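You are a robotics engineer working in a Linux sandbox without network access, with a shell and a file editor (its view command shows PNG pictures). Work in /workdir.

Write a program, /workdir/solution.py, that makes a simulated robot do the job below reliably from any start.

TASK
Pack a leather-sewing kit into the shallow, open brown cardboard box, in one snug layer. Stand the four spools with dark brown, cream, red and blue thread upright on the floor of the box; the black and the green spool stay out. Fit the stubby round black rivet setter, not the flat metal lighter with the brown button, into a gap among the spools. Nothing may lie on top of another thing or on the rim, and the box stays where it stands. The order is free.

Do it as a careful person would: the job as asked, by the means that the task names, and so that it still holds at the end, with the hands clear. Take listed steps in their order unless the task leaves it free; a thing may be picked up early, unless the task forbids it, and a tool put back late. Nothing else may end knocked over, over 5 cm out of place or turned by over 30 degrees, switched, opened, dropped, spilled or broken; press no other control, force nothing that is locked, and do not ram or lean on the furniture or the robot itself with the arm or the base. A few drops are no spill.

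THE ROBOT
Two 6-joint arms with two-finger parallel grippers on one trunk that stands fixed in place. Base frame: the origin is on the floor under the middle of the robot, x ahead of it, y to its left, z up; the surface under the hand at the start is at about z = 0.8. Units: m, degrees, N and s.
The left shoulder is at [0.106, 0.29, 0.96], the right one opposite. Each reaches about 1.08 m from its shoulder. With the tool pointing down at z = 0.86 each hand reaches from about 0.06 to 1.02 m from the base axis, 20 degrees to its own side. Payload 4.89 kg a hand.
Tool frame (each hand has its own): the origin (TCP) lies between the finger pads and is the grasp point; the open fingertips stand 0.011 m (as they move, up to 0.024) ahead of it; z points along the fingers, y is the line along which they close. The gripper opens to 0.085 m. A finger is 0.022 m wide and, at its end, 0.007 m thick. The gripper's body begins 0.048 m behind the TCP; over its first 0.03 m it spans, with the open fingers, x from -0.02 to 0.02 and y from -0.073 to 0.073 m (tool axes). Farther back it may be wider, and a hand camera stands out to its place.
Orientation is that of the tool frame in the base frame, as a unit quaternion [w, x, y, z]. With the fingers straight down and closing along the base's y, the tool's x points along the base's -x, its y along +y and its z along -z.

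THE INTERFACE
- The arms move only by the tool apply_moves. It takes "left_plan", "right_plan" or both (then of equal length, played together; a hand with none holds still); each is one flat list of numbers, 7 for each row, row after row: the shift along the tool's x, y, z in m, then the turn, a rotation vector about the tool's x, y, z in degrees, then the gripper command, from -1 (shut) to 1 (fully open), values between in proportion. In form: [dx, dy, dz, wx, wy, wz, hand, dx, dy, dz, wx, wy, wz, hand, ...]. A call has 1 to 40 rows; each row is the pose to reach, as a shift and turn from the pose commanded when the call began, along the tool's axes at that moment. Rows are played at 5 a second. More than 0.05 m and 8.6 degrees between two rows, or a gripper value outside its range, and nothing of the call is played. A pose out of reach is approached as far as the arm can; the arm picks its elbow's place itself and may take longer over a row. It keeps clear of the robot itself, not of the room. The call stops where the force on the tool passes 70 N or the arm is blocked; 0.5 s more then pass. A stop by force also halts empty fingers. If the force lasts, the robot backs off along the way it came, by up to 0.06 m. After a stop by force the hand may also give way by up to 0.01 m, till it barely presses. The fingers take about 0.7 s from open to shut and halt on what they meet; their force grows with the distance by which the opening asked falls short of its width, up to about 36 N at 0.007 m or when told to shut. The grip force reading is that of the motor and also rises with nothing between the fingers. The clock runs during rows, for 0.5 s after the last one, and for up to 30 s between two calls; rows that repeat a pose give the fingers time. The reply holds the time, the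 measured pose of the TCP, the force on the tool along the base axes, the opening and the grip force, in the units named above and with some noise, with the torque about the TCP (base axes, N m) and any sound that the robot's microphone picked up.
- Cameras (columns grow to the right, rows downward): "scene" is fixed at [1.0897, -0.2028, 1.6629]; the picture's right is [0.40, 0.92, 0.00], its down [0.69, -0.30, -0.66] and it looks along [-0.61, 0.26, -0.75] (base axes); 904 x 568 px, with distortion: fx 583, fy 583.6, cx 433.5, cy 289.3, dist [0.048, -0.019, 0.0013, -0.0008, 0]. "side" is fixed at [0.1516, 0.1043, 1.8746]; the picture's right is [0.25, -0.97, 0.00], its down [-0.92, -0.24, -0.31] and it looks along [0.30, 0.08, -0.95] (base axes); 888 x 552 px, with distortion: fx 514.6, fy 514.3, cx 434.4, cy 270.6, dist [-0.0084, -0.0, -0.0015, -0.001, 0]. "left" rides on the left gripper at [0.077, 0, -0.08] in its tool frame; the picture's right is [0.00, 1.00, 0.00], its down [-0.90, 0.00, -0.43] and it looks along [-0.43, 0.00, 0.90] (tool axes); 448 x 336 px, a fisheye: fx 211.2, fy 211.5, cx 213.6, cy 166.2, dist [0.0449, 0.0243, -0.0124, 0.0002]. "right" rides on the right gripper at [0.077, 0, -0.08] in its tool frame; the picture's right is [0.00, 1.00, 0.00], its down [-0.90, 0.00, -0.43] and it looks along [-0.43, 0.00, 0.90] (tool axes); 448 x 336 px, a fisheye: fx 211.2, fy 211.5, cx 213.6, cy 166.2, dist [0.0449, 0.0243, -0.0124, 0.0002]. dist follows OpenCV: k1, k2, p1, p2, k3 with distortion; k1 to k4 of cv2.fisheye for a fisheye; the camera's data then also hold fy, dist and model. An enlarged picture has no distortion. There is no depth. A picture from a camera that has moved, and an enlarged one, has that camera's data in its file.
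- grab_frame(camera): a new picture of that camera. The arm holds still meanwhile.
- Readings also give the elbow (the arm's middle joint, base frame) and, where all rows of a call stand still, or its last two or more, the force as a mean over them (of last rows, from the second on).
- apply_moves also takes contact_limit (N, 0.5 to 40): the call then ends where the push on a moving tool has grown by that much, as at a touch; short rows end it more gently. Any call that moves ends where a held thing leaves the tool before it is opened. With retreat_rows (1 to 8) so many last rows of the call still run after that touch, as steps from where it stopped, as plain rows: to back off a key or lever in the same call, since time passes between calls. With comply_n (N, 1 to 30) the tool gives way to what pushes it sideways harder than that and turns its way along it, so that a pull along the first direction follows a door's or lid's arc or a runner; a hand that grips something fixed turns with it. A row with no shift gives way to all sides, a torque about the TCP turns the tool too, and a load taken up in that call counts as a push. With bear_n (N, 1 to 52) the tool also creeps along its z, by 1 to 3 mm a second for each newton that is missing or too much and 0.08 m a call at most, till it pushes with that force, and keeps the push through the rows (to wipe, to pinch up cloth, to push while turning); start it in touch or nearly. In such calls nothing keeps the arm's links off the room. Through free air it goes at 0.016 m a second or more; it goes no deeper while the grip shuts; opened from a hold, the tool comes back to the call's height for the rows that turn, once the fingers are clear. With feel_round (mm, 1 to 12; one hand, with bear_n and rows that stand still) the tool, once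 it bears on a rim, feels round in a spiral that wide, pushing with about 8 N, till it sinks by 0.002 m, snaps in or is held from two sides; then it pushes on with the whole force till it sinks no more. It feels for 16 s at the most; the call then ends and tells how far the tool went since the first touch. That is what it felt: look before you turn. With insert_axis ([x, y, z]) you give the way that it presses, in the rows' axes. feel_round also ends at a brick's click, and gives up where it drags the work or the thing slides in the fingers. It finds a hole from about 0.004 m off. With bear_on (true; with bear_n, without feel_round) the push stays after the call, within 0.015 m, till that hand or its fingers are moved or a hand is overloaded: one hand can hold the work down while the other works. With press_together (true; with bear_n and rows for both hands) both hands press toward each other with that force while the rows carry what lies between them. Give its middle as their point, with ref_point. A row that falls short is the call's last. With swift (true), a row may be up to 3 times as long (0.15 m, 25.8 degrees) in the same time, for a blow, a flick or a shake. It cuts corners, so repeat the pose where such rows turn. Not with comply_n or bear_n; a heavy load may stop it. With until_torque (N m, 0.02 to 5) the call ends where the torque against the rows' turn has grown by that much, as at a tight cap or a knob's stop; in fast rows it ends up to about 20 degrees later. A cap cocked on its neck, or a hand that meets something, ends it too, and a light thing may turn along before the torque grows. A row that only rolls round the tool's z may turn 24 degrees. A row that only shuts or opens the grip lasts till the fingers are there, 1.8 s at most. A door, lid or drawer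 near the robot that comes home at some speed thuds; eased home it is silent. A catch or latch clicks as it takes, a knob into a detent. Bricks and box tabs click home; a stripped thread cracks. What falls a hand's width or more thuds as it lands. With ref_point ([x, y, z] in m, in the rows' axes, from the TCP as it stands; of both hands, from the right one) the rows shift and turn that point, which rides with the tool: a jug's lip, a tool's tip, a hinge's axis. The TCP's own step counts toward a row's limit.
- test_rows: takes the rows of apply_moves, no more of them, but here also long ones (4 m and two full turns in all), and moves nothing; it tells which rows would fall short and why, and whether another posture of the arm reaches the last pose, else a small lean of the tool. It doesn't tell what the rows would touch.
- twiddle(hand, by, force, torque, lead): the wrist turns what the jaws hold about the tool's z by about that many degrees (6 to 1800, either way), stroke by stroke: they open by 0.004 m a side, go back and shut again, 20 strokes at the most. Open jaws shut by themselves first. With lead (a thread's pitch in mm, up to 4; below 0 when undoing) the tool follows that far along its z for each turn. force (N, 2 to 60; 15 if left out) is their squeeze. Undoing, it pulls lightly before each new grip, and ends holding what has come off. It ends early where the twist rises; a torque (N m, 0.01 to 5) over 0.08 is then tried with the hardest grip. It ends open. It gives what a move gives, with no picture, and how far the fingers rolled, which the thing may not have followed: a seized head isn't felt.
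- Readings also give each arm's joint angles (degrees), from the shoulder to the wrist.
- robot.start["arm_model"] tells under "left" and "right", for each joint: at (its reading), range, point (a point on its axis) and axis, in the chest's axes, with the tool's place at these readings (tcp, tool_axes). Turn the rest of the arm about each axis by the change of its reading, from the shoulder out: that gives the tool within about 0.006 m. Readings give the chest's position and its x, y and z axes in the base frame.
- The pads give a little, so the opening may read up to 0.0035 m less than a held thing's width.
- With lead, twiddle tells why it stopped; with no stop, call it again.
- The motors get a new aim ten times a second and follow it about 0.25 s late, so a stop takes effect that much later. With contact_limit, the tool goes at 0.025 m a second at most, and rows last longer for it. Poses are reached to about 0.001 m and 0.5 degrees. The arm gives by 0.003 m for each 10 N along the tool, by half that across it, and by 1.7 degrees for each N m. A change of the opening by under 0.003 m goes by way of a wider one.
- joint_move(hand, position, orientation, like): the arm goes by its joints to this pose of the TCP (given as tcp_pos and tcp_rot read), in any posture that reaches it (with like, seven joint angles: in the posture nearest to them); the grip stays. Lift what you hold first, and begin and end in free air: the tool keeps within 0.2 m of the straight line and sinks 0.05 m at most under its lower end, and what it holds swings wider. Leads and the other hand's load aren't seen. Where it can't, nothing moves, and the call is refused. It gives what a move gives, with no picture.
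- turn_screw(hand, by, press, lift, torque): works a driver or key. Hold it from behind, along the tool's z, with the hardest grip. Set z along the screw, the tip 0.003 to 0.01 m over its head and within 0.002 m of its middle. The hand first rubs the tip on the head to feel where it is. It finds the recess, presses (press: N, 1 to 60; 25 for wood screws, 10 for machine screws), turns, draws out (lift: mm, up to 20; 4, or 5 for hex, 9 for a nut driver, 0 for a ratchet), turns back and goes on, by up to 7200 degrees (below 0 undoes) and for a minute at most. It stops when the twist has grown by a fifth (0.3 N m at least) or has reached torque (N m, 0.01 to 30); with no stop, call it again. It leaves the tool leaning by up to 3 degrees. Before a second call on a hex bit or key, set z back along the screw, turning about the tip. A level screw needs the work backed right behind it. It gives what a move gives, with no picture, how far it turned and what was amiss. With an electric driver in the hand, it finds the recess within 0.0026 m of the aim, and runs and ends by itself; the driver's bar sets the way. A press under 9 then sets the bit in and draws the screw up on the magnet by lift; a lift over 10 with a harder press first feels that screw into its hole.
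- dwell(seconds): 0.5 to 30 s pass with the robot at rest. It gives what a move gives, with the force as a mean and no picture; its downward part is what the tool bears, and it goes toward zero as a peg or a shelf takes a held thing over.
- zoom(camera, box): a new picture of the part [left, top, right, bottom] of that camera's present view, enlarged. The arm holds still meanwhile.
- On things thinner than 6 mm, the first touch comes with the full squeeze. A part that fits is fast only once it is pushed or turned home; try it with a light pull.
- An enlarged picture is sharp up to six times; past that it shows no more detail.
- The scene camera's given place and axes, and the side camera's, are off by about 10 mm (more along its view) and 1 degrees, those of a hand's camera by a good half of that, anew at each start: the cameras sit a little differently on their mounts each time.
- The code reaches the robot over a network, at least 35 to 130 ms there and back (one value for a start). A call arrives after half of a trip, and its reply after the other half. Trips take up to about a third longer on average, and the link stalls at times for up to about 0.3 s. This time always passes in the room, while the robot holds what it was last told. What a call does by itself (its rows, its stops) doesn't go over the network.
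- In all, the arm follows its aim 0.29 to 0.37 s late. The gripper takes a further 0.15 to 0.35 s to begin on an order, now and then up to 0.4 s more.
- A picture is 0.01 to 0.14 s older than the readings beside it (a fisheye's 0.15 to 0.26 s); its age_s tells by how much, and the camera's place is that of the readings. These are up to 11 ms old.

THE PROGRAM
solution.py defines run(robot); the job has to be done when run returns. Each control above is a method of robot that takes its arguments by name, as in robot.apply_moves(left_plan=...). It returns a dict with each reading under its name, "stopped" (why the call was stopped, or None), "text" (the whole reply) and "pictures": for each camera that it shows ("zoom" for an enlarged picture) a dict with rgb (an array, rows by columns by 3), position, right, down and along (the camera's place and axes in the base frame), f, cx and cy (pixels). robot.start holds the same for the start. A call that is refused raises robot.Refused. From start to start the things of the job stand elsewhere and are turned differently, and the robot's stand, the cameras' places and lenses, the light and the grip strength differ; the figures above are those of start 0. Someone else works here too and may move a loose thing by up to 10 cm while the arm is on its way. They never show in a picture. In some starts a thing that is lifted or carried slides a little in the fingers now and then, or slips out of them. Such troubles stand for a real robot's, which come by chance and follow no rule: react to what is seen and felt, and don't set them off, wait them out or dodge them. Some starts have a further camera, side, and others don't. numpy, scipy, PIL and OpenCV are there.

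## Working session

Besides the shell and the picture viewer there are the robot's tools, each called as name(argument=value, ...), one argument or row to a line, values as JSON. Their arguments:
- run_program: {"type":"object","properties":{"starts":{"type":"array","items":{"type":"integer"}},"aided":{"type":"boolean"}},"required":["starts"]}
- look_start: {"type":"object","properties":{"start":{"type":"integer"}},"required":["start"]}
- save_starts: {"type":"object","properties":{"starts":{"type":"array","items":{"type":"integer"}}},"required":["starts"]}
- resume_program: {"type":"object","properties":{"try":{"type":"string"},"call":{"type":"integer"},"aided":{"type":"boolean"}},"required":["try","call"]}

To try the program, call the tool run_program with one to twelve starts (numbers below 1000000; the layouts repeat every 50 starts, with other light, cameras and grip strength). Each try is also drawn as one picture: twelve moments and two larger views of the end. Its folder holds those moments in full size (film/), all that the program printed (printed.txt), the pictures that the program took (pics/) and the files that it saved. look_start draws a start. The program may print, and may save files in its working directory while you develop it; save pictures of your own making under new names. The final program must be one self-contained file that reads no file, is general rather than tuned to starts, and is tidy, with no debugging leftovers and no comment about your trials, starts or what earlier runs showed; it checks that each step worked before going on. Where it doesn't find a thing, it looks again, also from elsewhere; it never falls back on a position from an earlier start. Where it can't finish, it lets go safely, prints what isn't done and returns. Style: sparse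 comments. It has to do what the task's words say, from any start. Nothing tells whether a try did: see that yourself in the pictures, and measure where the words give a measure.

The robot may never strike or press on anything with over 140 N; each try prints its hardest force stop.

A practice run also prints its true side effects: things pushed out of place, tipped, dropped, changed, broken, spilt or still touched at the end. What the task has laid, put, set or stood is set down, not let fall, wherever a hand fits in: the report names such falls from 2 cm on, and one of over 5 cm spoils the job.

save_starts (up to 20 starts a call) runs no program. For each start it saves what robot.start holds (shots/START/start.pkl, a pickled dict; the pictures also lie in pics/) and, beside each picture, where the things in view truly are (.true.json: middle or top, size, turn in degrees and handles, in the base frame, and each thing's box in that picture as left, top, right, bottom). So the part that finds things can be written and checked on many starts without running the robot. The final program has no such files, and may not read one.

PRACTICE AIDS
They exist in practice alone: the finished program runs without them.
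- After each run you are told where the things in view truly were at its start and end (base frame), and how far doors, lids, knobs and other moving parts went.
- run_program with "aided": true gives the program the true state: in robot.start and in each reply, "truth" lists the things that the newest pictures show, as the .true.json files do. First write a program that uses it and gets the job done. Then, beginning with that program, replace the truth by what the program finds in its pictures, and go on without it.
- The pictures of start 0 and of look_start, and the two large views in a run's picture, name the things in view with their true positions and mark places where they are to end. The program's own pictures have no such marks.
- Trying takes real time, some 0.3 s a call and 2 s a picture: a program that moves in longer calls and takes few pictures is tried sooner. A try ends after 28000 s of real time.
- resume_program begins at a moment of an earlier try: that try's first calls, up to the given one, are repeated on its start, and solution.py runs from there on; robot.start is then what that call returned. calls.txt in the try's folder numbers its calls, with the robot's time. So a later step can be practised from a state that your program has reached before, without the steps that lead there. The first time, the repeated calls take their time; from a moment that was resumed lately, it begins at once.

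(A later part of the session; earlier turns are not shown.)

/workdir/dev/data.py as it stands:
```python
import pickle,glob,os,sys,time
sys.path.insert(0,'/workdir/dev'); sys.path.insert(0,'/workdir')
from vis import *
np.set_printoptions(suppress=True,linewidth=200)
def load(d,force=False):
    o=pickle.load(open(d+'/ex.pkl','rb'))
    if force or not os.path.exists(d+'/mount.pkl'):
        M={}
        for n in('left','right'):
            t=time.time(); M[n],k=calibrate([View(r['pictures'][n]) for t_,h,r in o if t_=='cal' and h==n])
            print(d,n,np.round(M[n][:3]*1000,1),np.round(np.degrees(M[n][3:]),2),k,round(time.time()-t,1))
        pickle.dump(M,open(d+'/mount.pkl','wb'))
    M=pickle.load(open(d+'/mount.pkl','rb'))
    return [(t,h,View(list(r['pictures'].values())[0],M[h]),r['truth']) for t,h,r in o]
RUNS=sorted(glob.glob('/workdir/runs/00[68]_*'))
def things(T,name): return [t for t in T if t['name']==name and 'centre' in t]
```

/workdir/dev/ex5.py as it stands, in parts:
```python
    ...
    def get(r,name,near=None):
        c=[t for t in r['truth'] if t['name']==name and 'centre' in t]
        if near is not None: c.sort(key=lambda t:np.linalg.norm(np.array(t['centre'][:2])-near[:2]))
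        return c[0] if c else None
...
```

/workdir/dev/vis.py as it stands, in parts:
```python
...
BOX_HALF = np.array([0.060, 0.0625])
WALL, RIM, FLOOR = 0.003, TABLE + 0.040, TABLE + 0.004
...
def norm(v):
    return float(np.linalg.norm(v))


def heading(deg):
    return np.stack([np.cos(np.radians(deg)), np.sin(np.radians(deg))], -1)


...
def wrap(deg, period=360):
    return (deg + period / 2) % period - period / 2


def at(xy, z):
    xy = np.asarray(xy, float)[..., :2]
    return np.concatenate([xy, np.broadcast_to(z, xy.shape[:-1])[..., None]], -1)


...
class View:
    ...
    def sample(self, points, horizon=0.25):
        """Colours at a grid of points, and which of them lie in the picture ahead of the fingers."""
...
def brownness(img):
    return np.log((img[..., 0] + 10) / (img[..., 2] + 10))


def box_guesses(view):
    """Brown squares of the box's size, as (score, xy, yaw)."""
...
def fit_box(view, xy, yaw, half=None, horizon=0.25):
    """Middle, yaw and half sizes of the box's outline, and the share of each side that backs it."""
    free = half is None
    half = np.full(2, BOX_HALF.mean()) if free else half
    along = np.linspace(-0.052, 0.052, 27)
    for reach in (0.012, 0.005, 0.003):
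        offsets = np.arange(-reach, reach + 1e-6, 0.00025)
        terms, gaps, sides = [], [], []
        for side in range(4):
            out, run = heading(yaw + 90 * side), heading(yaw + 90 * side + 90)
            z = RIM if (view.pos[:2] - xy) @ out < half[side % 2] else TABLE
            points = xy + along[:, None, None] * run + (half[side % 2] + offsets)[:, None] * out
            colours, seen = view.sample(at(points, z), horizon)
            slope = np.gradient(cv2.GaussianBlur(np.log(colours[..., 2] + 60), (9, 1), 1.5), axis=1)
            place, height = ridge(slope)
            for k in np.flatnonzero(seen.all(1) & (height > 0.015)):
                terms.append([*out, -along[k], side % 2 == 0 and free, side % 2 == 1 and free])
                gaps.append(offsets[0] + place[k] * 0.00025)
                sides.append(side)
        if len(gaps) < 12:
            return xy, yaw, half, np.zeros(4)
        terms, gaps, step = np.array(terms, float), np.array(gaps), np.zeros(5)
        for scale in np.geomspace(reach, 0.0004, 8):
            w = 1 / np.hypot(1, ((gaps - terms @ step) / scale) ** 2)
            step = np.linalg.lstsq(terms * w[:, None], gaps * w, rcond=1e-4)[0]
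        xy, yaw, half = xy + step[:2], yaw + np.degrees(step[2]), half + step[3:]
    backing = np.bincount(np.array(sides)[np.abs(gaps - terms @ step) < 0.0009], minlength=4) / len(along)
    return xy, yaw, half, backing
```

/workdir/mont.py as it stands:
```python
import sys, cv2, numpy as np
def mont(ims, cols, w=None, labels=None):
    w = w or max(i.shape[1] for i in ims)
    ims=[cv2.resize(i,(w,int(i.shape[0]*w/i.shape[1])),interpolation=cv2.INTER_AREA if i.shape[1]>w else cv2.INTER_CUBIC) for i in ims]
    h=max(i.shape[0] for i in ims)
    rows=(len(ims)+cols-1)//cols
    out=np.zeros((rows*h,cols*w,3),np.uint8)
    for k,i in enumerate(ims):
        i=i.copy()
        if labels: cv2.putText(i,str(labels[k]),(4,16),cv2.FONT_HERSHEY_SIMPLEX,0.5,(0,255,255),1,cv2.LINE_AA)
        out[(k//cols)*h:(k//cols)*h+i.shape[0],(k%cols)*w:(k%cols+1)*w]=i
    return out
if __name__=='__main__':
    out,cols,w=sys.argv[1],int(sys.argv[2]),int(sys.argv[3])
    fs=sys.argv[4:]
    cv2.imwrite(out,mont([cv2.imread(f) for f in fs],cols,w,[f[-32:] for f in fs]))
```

View /workdir/runs/008_start1/film.png

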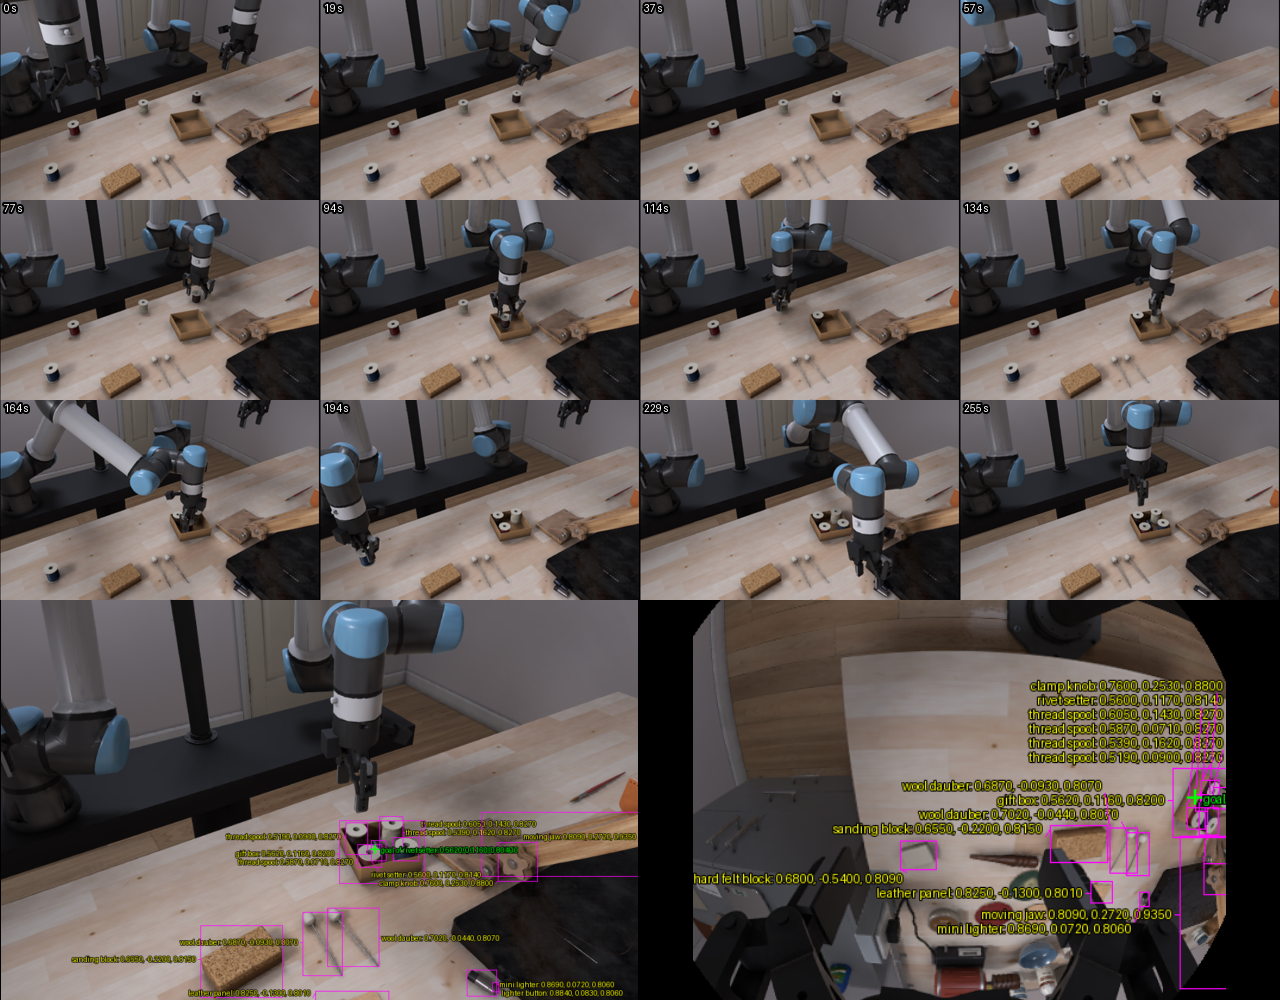

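```bash
cd /workdir/dev && cat > t5.py <<'EOF'
from data import *
for d in RUNS:
    D=load(d); print(d)
    for tag,h,v,T in D:
        if tag not in('cal','box','boxheld','boxlow','sbox','spool'): continue
        B=things(T,'gift box')
        if not B: continue
        B=B[0]; c=np.array(B['centre'][:2])
        if tag=='cal':
            g=box_guesses(v)
            s=' '.join('%.2f(%d)'%(s,norm(xy-c)*1000) for s,xy,y in g[:3])
            g=[x for x in g if norm(x[1]-c)<0.03]
            if not g: print(tag,h,'MISS dist %.2f'%norm(c-v.pos[:2]),s); continue
            xy,yaw=g[0][1:]
        else:
            s=''; xy,yaw=c+[0.003,-0.003],B['yaw']+3
        xy,yaw,half,back=fit_box(v,xy,yaw)
        if abs(wrap(yaw-B['yaw'],180))>45: half=half[::-1]
        if tag in('cal','box') : print(tag,h[0],'d %.2f'%norm(c-v.pos[:2]),np.round((xy-c)*1000,1),'%.1f'%wrap(yaw-B['yaw'],90),np.round(half*1000,1),np.round(back,1),s)
EOF
python3 t5.py | head -150
```

```text
/workdir/runs/006_start0
cal l d 0.18 [-0.9 -3.5] 0.1 [57.2 61.4] [0.4 0.2 1.  1. ] 0.69(4) 0.39(371) 0.30(389)
cal l d 0.17 [-1.1 13. ] 0.6 [61.2 60.6] [0.7 0.  0.7 0. ] 0.65(14)
cal l d 0.15 [-0.5 -1. ] 0.0 [59.1 59.7] [0.6 1.  1.  1. ] 0.75(3) 0.38(488) 0.30(367)
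cal l d 0.15 [-0.7 -1.3] 0.5 [58.9 56.1] [0.  0.7 0.9 0.3] 0.46(6)
cal l d 0.12 [4.8 1.4] 0.5 [59.6 57. ] [0.7 1.  1.  0.8] 0.66(7) 0.34(333)
cal r d 0.34 [0.1 1.5] -0.4 [60.9 61. ] [0.4 0.  1.  0.8] 0.61(1) 0.46(370) 0.32(301)
cal right MISS dist 0.43 0.47(368)
cal right MISS dist 0.41 
cal right MISS dist 0.34 0.47(374) 0.31(548)
box l d 0.01 [-0.6  0.2] 0.0 [59.4 60. ] [0.6 0.9 1.  0.6] 
box l d 0.01 [-1.5 -0.7] 0.2 [58.4 60.2] [0.6 0.9 1.  0.8] 
box r d 0.01 [-0.8 -0.2] 0.3 [59.1 60.1] [0.6 0.8 0.8 0.9] 
box l d 0.01 [-2.2 -0.2] -0.4 [59.3 60.4] [0.9 0.9 0.7 0.9] 
box l d 0.01 [-2.2 -0.3] -0.5 [59.4 60.1] [0.8 0.9 0.8 0.8] 
/workdir/runs/008_start1
cal l d 0.20 [ 1.2 -2.5] 0.3 [59.3 58.2] [0.1 1.  0.9 0.9] 0.69(3) 0.40(349) 0.33(172)
cal l d 0.20 [ 7.7 19.4] 0.1 [60.3 61.2] [0.  0.9 0.  0.4] 0.50(20) 0.34(281)
cal l d 0.18 [ 5.8 -1.2] 0.6 [55.5 62.3] [1.  0.9 0.9 0.9] 0.67(4) 0.38(519)
cal l d 0.18 [-4.1  3.1] 0.4 [52.4 72.1] [0.1 1.  0.  0. ] 0.44(18)
cal l d 0.14 [2.5 2.8] 0.2 [59.3 61.1] [0.7 1.  0.  0.8] 0.70(6) 0.36(369)
cal r d 0.32 [-0.5  4.2] 0.1 [58.8 61.2] [0.1 1.  1.  0.7] 0.57(7) 0.45(340) 0.32(299)
cal right MISS dist 0.41 0.48(344)
cal r d 0.41 [ -5.  -14.2] 0.4 [57.9 61.2] [0.  0.7 0.  0.6] 0.64(16) 0.33(712) 0.32(308)
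cal right MISS dist 0.38 
cal right MISS dist 0.32 0.46(344) 0.30(531)
box l d 0.02 [0.3 1.9] 0.5 [58.  62.5] [0.6 0.8 1.  1. ] 
box l d 0.02 [0.9 0.9] 0.3 [58.2 62.4] [0.5 0.8 1.  0.8] 
box r d 0.01 [-0.4  4.4] -0.0 [58.1 61.7] [0.4 0.6 0.7 0.7] 
box r d 0.01 [0.2 2. ] -0.4 [57.8 62. ] [0.5 0.5 0.5 0.8] 
box l d 0.02 [-0.3  2.6] -0.1 [58.7 62.3] [0.5 0.6 0.4 0.8] 
/workdir/runs/008_start2
cal l d 0.20 [ 0.2 -0.9] 0.7 [58.8 61.5] [0.7 0.9 1.  1. ] 0.71(6) 0.41(280) 0.33(457)
cal left MISS dist 0.26 0.32(265) 0.32(351)
cal l d 0.25 [ 0.7 -0.2] 0.4 [59. 60.] [0.9 1.  1.  1. ] 0.65(2) 0.40(560) 0.30(431)
cal l d 0.23 [-13.2  -1.4] 2.0 [58.9 46.5] [0.  0.5 0.7 0.6] 0.54(18) 0.32(219)
cal l d 0.17 [-0.1  4.4] 0.5 [54.9 62.5] [0.5 1.  0.1 0. ] 0.39(389) 0.34(14)
cal r d 0.26 [-0.5 -3.3] 0.3 [58.9 60.8] [0.8 0.1 0.9 0.8] 0.70(2) 0.45(280) 0.41(229)
cal right MISS dist 0.33 0.46(276)
cal r d 0.33 [-1.7 -4.8] 0.8 [57.8 60.8] [0.7 0.7 1.  0.9] 0.56(16) 0.35(652) 0.31(241)
cal r d 0.31 [-9.9 -5.1] 0.3 [57.1 51.4] [0.  0.  1.  0.8] 0.64(21)
cal right MISS dist 0.24 0.46(281) 0.32(457)
box l d 0.02 [-0.6  1.5] 0.5 [59.2 59.9] [0.8 0.6 1.  1. ] 
box r d 0.01 [-0.2  0.1] 0.4 [58.8 59.1] [0.5 0.8 0.9 0.6] 
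box r d 0.01 [ 0.6 -1.6] 0.0 [58.9 59.3] [0.6 0.7 0.9 0.7] 
box r d 0.00 [ 0.3 -0.9] -0.2 [56.9 59.1] [0.6 0.7 0.4 0.7] 
/workdir/runs/008_start3
cal l d 0.22 [2.5 0.5] 0.3 [58.3 59.1] [1.  0.8 1.  0.8] 0.76(3) 0.38(266)
cal left MISS dist 0.35 
cal left MISS dist 0.37 0.31(611)
cal left MISS dist 0.33 0.46(87)
cal left MISS dist 0.25 
cal r d 0.08 [0.8 2.7] 0.1 [57.4 59.2] [0.1 0.7 0.9 0.9] 0.74(4) 0.44(255) 0.37(396)
cal r d 0.22 [-5.5 -7.3] 0.1 [49.7 64.7] [0.8 0.  0.  1. ] 0.44(254) 0.42(19) 0.31(83)
cal r d 0.26 [ 9.3 -2.4] 0.3 [59.  52.2] [0.1 0.  1.  1. ] 0.49(18) 0.42(266) 0.32(519)
cal r d 0.19 [-5.9  2.7] 0.2 [59.  54.1] [0.5 0.8 1.  0.9] 0.70(6)
cal right MISS dist 0.12 0.43(256) 0.38(496)
box l d 0.01 [1.6 2.3] 0.2 [58.9 59.9] [0.7 0.7 1.  0.7] 
box l d 0.01 [1.6 0.9] -0.1 [59.  59.7] [0.4 0.8 1.  0.5] 
box r d 0.02 [-0.5  1.5] -0.1 [59.2 59.9] [0.5 0.5 1.  0.6] 
box r d 0.01 [0.8 2.2] -0.1 [58.4 59.7] [0.6 0.6 0.8 0.6] 
box l d 0.01 [1.4 0.7] 0.1 [59. 60.] [0.5 0.7 0.9 0.6] 
/workdir/runs/008_start4
cal left MISS dist 0.64 
cal l d 0.31 [0.4 0. ] 0.2 [58.  59.4] [0.7 0.9 0.7 0.5] 0.62(0) 0.41(171)
cal left MISS dist 0.43 0.34(507)
cal left MISS dist 0.45 0.45(42)
cal r d 0.33 [-0.1 -1.4] 0.1 [58.7 61.2] [0.8 0.4 1.  0.4] 0.55(7) 0.43(166)
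cal r d 0.08 [ 1.9 -1.6] -0.3 [55.6 58.5] [0.7 0.2 0.9 0.9] 0.67(3) 0.39(167)
cal r d 0.12 [ 0.3 -1.4] 0.4 [58.5 59.8] [0.6 0.2 0.9 0.6] 0.71(3) 0.42(156)
cal r d 0.14 [ 0.4 -0.5] 0.2 [59.7 59.4] [0.9 0.2 1.  0.6] 0.73(4) 0.38(172)
cal r d 0.10 [-0.3  4.9] -0.1 [55.1 59.6] [0.8 0.9 1.  1. ] 0.71(4)
cal r d 0.02 [ 1.2 -0.5] -0.2 [57.  59.7] [0.9 0.  0.9 0.9] 0.70(5) 0.40(381) 0.40(162)
box l d 0.01 [-0.2  1.2] -0.0 [59.1 59.7] [0.8 0.6 0.6 0.9] 
box l d 0.01 [0.4 1.4] 0.0 [59.3 59.6] [0.5 0.7 0.8 0.7] 
box r d 0.01 [0.4 0.4] -0.4 [59.  59.5] [0.6 0.4 0.8 0.8] 
box r d 0.01 [2.5 1.2] 0.0 [58.5 61. ] [0.7 0.4 0.7 0.6] 
box l d 0.01 [-0.6  0.1] -0.5 [59.  59.9] [0.7 0.4 0.5 0.5] 
/workdir/runs/008_start6
cal l d 0.19 [0.3 1.3] 0.3 [58.6 61.2] [0.8 1.  1.  0.9] 0.74(3) 0.40(267) 0.34(326)
cal left MISS dist 0.29 
cal l d 0.30 [-0.5  0.9] 0.0 [59.  60.4] [1.  1.  0.5 1. ] 0.66(15) 0.37(601)
cal l d 0.26 [2.1 2.2] 0.6 [58.7 61.6] [0.6 1.  0.3 0.9] 0.66(12)
cal left MISS dist 0.19 0.34(398) 0.32(335)
cal r d 0.18 [0.7 0.9] 0.4 [56.8 61.6] [0.2 0.7 1.  0.8] 0.73(2) 0.50(261) 0.44(309)
cal right MISS dist 0.27 0.49(261)
cal r d 0.27 [-1.7  2.4] 0.1 [62.5 62.1] [0.9 0.  1.  1. ] 0.65(12) 0.35(234)
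cal r d 0.25 [0.5 9.1] 0.3 [56.3 69.1] [0.  0.6 1.  0.8] 0.69(17)
cal right MISS dist 0.17 0.47(261)
box l d 0.01 [1.5 0.7] 0.1 [57.  61.1] [0.6 0.8 0.9 1. ] 
box l d 0.02 [1.5 0.3] 0.2 [57.2 61. ] [0.5 0.9 1.  0.8] 
box r d 0.02 [1.1 1.6] 0.1 [57.7 61.5] [0.5 0.6 0.8 0.8] 
box r d 0.02 [2.  1.3] 0.1 [57.6 61.6] [0.5 0.5 0.6 0.8] 
box l d 0.01 [1.  0.1] 0.1 [57.4 61. ] [0.5 0.5 0.8 0.6] 
/workdir/runs/008_start7
cal l d 0.22 [ 1.4 -0.7] 0.1 [57.7 57.7] [0.9 0.8 0.8 0.8] 0.59(8) 0.44(315)
cal left MISS dist 0.35 0.35(210) 0.33(378)
cal l d 0.37 [16.9 18.7] -0.5 [61.2 61.2] [0. 0. 0. 0.] 0.53(25) 0.32(462) 0.31(618)
cal left MISS dist 0.31 0.53(38) 0.37(170) 0.34(524)
cal left MISS dist 0.24 0.34(422) 0.32(333) 0.31(412)
cal r d 0.10 [1.  0.7] -0.2 [60.  59.3] [0.2 1.  1.  0.7] 0.55(11) 0.39(203) 0.34(157)
cal right MISS dist 0.21 0.50(300) 0.39(61)
cal r d 0.23 [ 2.2 -0.1] -0.3 [59.2 61.2] [0.6 0.3 1.  1. ] 0.52(6)
cal r d 0.19 [0.2 0.5] -0.3 [59.4 59.8] [0.9 1.  1.  0.8] 0.52(6) 0.34(89) 0.31(398)
cal right MISS dist 0.11 0.50(297)
box l d 0.01 [-0.6  1.1] -0.4 [58.8 59.6] [0.7 0.7 0.7 1. ] 
box l d 0.01 [-0.8  0.4] -0.3 [59.2 59.4] [0.4 0.7 1.  0.7] 
box r d 0.01 [ 0.7 -0.2] -0.1 [59.3 60. ] [0.5 0.4 0.8 0.7] 
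box r d 0.01 [0.6 0.4] 0.2 [58.8 60. ] [0.4 0.4 0.9 0.5] 
box l d 0.01 [ 0.  -0.3] 0.2 [58.5 59.4] [0.5 0.4 0.8 0.5] 
```

```bash
cd /workdir/dev && cat > t6.py <<'EOF'
from data import *
from mont import mont
ims=[];L=[]
for d in RUNS:
    D=load(d)
    bs=[x for x in D if x[0]=='boxz']
    for tag,h,v,T in (bs[0],bs[-1]):
        B=things(T,'gift box')[0]; c=np.array(B['centre'][:2])
        s=np.arange(-0.08,0.08,0.0004)
        U,V=heading(B['yaw']),heading(B['yaw']+90)
        P=c+s[:,None,None]*U+s[None,:,None]*V
        img,seen=v.sample(at(P,RIM))
        img=np.clip(img,0,255).astype(np.uint8)[...,::-1].copy()
        for a in(-0.06,0.06):
            k=int(round((a+0.08)/0.0004)); img[k,::12]=(0,0,255)
        for a in(-0.0625,0.0625):
            k=int(round((a+0.08)/0.0004)); img[::12,k]=(0,0,255)
        ims.append(img);L.append(d[-6:]+h+' %.0f'%B['yaw']+str(B.get('size')))
cv2.imwrite('/workdir/v/a.png',mont(ims[:12],4,400,L))
EOF
python3 t6.py
```

```text
(no output)
```

View /workdir/v/a.png

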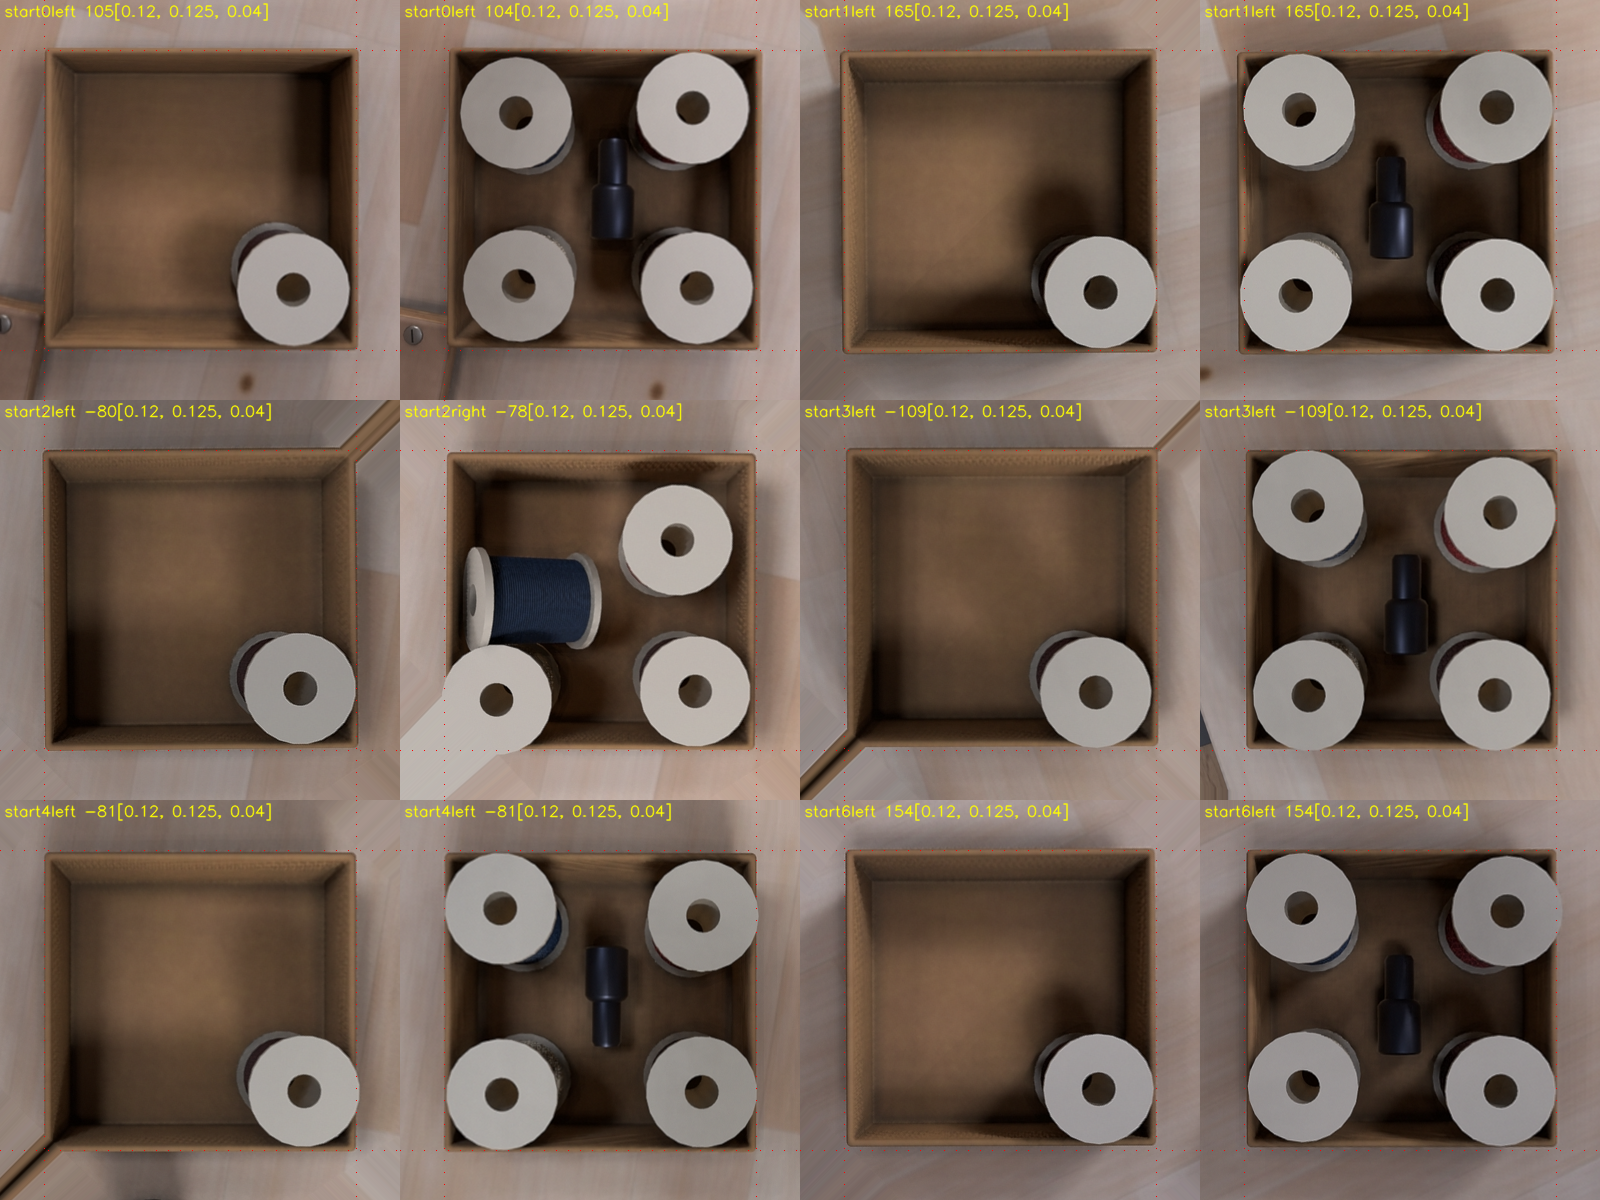

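```bash
cd /workdir/dev && python3 - <<'EOF'
import re
s=open('vis.py').read()
s=s.replace("slope = np.gradient(cv2.GaussianBlur(np.log(colours[..., 2] + 60), (9, 1), 1.5), axis=1)","slope = -np.gradient(cv2.GaussianBlur(brownness(colours), (9, 1), 1.5), axis=1)")
open('vis.py','w').write(s)
EOF
cat > t5.py <<'EOF'
from data import *
import collections
R=collections.defaultdict(list)
for d in RUNS:
    D=load(d)
    for tag,h,v,T in D:
        if tag not in('cal','box','boxz','boxheld','boxlow','sbox','spool'): continue
        B=things(T,'gift box')
        if not B: continue
        B=B[0]; c=np.array(B['centre'][:2])
        if tag=='cal':
            g=box_guesses(v)
            g=[x for x in g if norm(x[1]-c)<0.03]
            if not g: continue
            xy,yaw=g[0][1:]
        else:
            xy,yaw=c+[0.003,-0.003],B['yaw']+3
        xy,yaw,half,back=fit_box(v,xy,yaw,None if tag in('cal','box','boxz') else BOX_HALF)
        if abs(wrap(yaw-B['yaw'],180))>45: half=half[::-1]
        R[tag].append([*(xy-c)*1000,wrap(yaw-B['yaw'],90),*half*1000,*np.sort(back)])
        if tag in('boxz',) : print(d[-6:],tag,h[0],np.round((xy-c)*1000,1),'%.1f'%wrap(yaw-B['yaw'],90),np.round(half*1000,1),np.round(back,1))
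for k,a in R.items():
    print(k,len(a)); print(np.round(np.percentile(a,[0,10,50,90,100],axis=0),1))
EOF
python3 t5.py | head -150
```

```text
start0 boxz l [-0.1 -0.8] -0.2 [60.2 62.7] [1.  1.  1.  0.9]
start0 boxz l [-0.8 -0.9] 0.1 [60.3 62.8] [1. 1. 1. 1.]
start0 boxz r [-0.1 -0.7] 0.2 [60.2 62.8] [1. 1. 1. 1.]
start0 boxz l [-1.3 -1.1] -0.5 [60.3 62.9] [1. 1. 1. 1.]
start0 boxz l [-1.3 -1.1] -0.5 [60.  62.5] [1. 1. 1. 1.]
start1 boxz l [-0.2  0.7] 0.4 [60.7 63.2] [1.  0.9 1.  1. ]
start1 boxz l [-0.2 -0.1] 0.3 [60.7 63.2] [1.  1.  1.  0.9]
start1 boxz r [-0.3  2.5] -0.1 [60.1 62.6] [1.  0.9 0.9 0.9]
start1 boxz r [0.2 1.2] -0.1 [60.3 62.7] [0.9 0.9 0.8 0.8]
start1 boxz l [-0.2  2.1] 0.3 [60.6 63.2] [1.  0.9 0.9 1. ]
start2 boxz l [-0.1  0.6] 0.5 [60.1 62.7] [1. 1. 1. 1.]
start2 boxz r [ 0.1 -0.7] 0.2 [59.4 61.9] [0.8 1.  1.  0.9]
start2 boxz r [ 1.  -1.5] 0.0 [59.5 62. ] [0.8 1.  1.  0.9]
start2 boxz r [ 0.2 -0.2] -0.2 [59.3 61.8] [0.8 1.  1.  0.8]
start3 boxz l [1.2 1. ] 0.1 [59.8 62.3] [0.8 1.  1.  1. ]
start3 boxz l [ 1.3 -0.3] -0.2 [59.7 62.2] [0.7 1.  1.  1. ]
start3 boxz r [-0.6  0.8] 0.3 [59.8 62.3] [0.7 1.  1.  1. ]
start3 boxz r [0.  1.4] 0.0 [59.5 62. ] [0.9 1.  0.9 1. ]
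start3 boxz l [0.7 0.2] 0.1 [59.7 62.3] [0.7 1.  0.9 1. ]
start4 boxz l [ 0.  -0.6] 0.0 [59.9 62.3] [1.  0.8 1.  1. ]
start4 boxz l [0.3 0.1] 0.0 [59.9 62.4] [0.9 0.8 1.  1. ]
start4 boxz r [ 0.8 -0. ] -0.0 [59.6 62.1] [0.9 0.6 1.  1. ]
start4 boxz r [ 0.7 -0.2] -0.1 [59.6 62.2] [1.  0.6 0.9 1. ]
start4 boxz l [ 0.1 -0.8] -0.1 [59.8 62.3] [1.  0.7 0.9 0.9]
start6 boxz l [ 1.1 -0.6] 0.2 [59.4 61.9] [1. 1. 1. 1.]
start6 boxz l [ 0.7 -0.6] 0.2 [59.6 62. ] [1.  1.  1.  0.9]
start6 boxz r [0.4 0.6] 0.1 [60.1 62.5] [1.  0.9 1.  0.8]
start6 boxz r [1.5 0.7] 0.2 [60.1 62.6] [1.  0.8 1.  0.8]
start6 boxz l [ 0.6 -0.8] 0.1 [59.5 62. ] [1.  0.7 1.  0.9]
start7 boxz l [-1.  -0.5] -0.3 [59.6 62.6] [0.9 0.9 1.  0.8]
start7 boxz l [-1.2 -0.5] -0.3 [59.7 62.7] [0.6 0.9 1.  0.7]
start7 boxz r [ 0.7 -0.5] 0.3 [60.1 63. ] [0.7 0.7 1.  0.6]
start7 boxz r [-0.1 -0.4] 0.3 [60.1 63.1] [0.9 0.7 1.  0.7]
start7 boxz l [-0.8 -1.2] 0.3 [59.6 62.6] [0.7 0.7 1.  0.5]
cal 43
[[-18.3 -14.2  -0.5  49.3  49.5   0.    0.    0.    0. ]
 [ -2.2  -3.   -0.2  56.8  56.2   0.    0.    0.4   0.6]
 [  1.3   0.1   0.2  58.6  60.9   0.1   0.6   0.8   1. ]
 [  3.1   6.9   0.7  61.   61.6   0.8   0.9   1.    1. ]
 [ 16.9  19.4   3.5  66.5  68.9   1.    1.    1.    1. ]]
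spool 28
[[-2.  -3.1 -0.5 60.  62.5  0.   0.   0.   0. ]
 [-0.9 -3.  -0.3 60.  62.5  0.   0.   0.   0. ]
 [ 3.  -2.   0.4 60.  62.5  0.   0.   0.2  0.6]
 [ 3.   2.1  3.  60.  62.5  0.   0.1  0.9  1. ]
 [ 7.1  2.3  3.  60.  62.5  0.   0.8  1.   1. ]]
boxheld 30
[[-3.1 -1.6 -0.3 60.  62.5  0.   0.   0.5  0.8]
 [-0.7 -1.3 -0.1 60.  62.5  0.   0.   0.7  0.9]
 [ 0.7  0.1  0.2 60.  62.5  0.   0.2  0.9  1. ]
 [ 5.1  1.8  0.4 60.  62.5  0.2  0.6  1.   1. ]
 [ 6.4  2.5  0.5 60.  62.5  0.4  0.9  1.   1. ]]
box 34
[[-1.8 -1.5 -0.5 58.3 59.6  0.2  0.4  0.5  0.6]
 [-1.  -0.4 -0.4 58.6 60.7  0.3  0.5  0.6  0.7]
 [ 0.8  0.4  0.1 59.4 61.5  0.5  0.6  0.7  0.9]
 [ 1.8  1.9  0.5 60.2 63.   0.7  0.8  0.9  1. ]
 [ 2.6  4.   0.6 60.9 63.5  0.7  0.9  0.9  1. ]]
boxz 34
[[-1.3 -1.5 -0.5 59.3 61.8  0.5  0.7  0.7  0.9]
 [-1.  -1.  -0.3 59.5 62.   0.6  0.8  0.9  1. ]
 [ 0.1 -0.4  0.1 59.8 62.5  0.8  0.9  1.   1. ]
 [ 1.1  1.2  0.3 60.3 63.   1.   1.   1.   1. ]
 [ 1.5  2.5  0.5 60.7 63.2  1.   1.   1.   1. ]]
sbox 7
[[-1.3 -3.2 -0.8 60.  62.5  0.   0.   0.4  0.7]
 [-1.1 -2.1 -0.7 60.  62.5  0.   0.1  0.5  0.8]
 [-0.1 -0.5  0.  60.  62.5  0.   0.3  0.6  1. ]
 [ 7.2  1.2  0.7 60.  62.5  0.   0.6  0.8  1. ]
 [ 7.5  2.5  0.7 60.  62.5  0.   0.8  0.9  1. ]]
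boxlow 24
[[-0.6 -4.5 -0.4 60.  62.5  0.   0.   0.6  0.9]
 [ 0.1 -2.5 -0.3 60.  62.5  0.   0.   0.7  1. ]
 [ 1.6 -0.2  0.2 60.  62.5  0.   0.   0.9  1. ]
 [ 7.1  1.5  0.3 60.  62.5  0.   0.1  1.   1. ]
 [ 8.7  2.6  0.5 60.  62.5  0.1  0.1  1.   1. ]]
```

```bash
cd /workdir/dev && cat > t7.py <<'EOF'
from data import *
from mont import mont
ims=[];L=[]
for tg in ('far','farz','setz'):
  for d in RUNS[:6]:
    D=load(d)
    bs=[x for x in D if x[0]==tg]
    if not bs: continue
    tag,h,v,T=bs[0]
    ims.append(np.clip(v.rgb,0,255).astype(np.uint8)[...,::-1].copy());L.append(d[-6:]+tg)
cv2.imwrite('/workdir/v/a.png',mont(ims,6,320,L))
EOF
python3 t7.py
```

```text
(no output)
```

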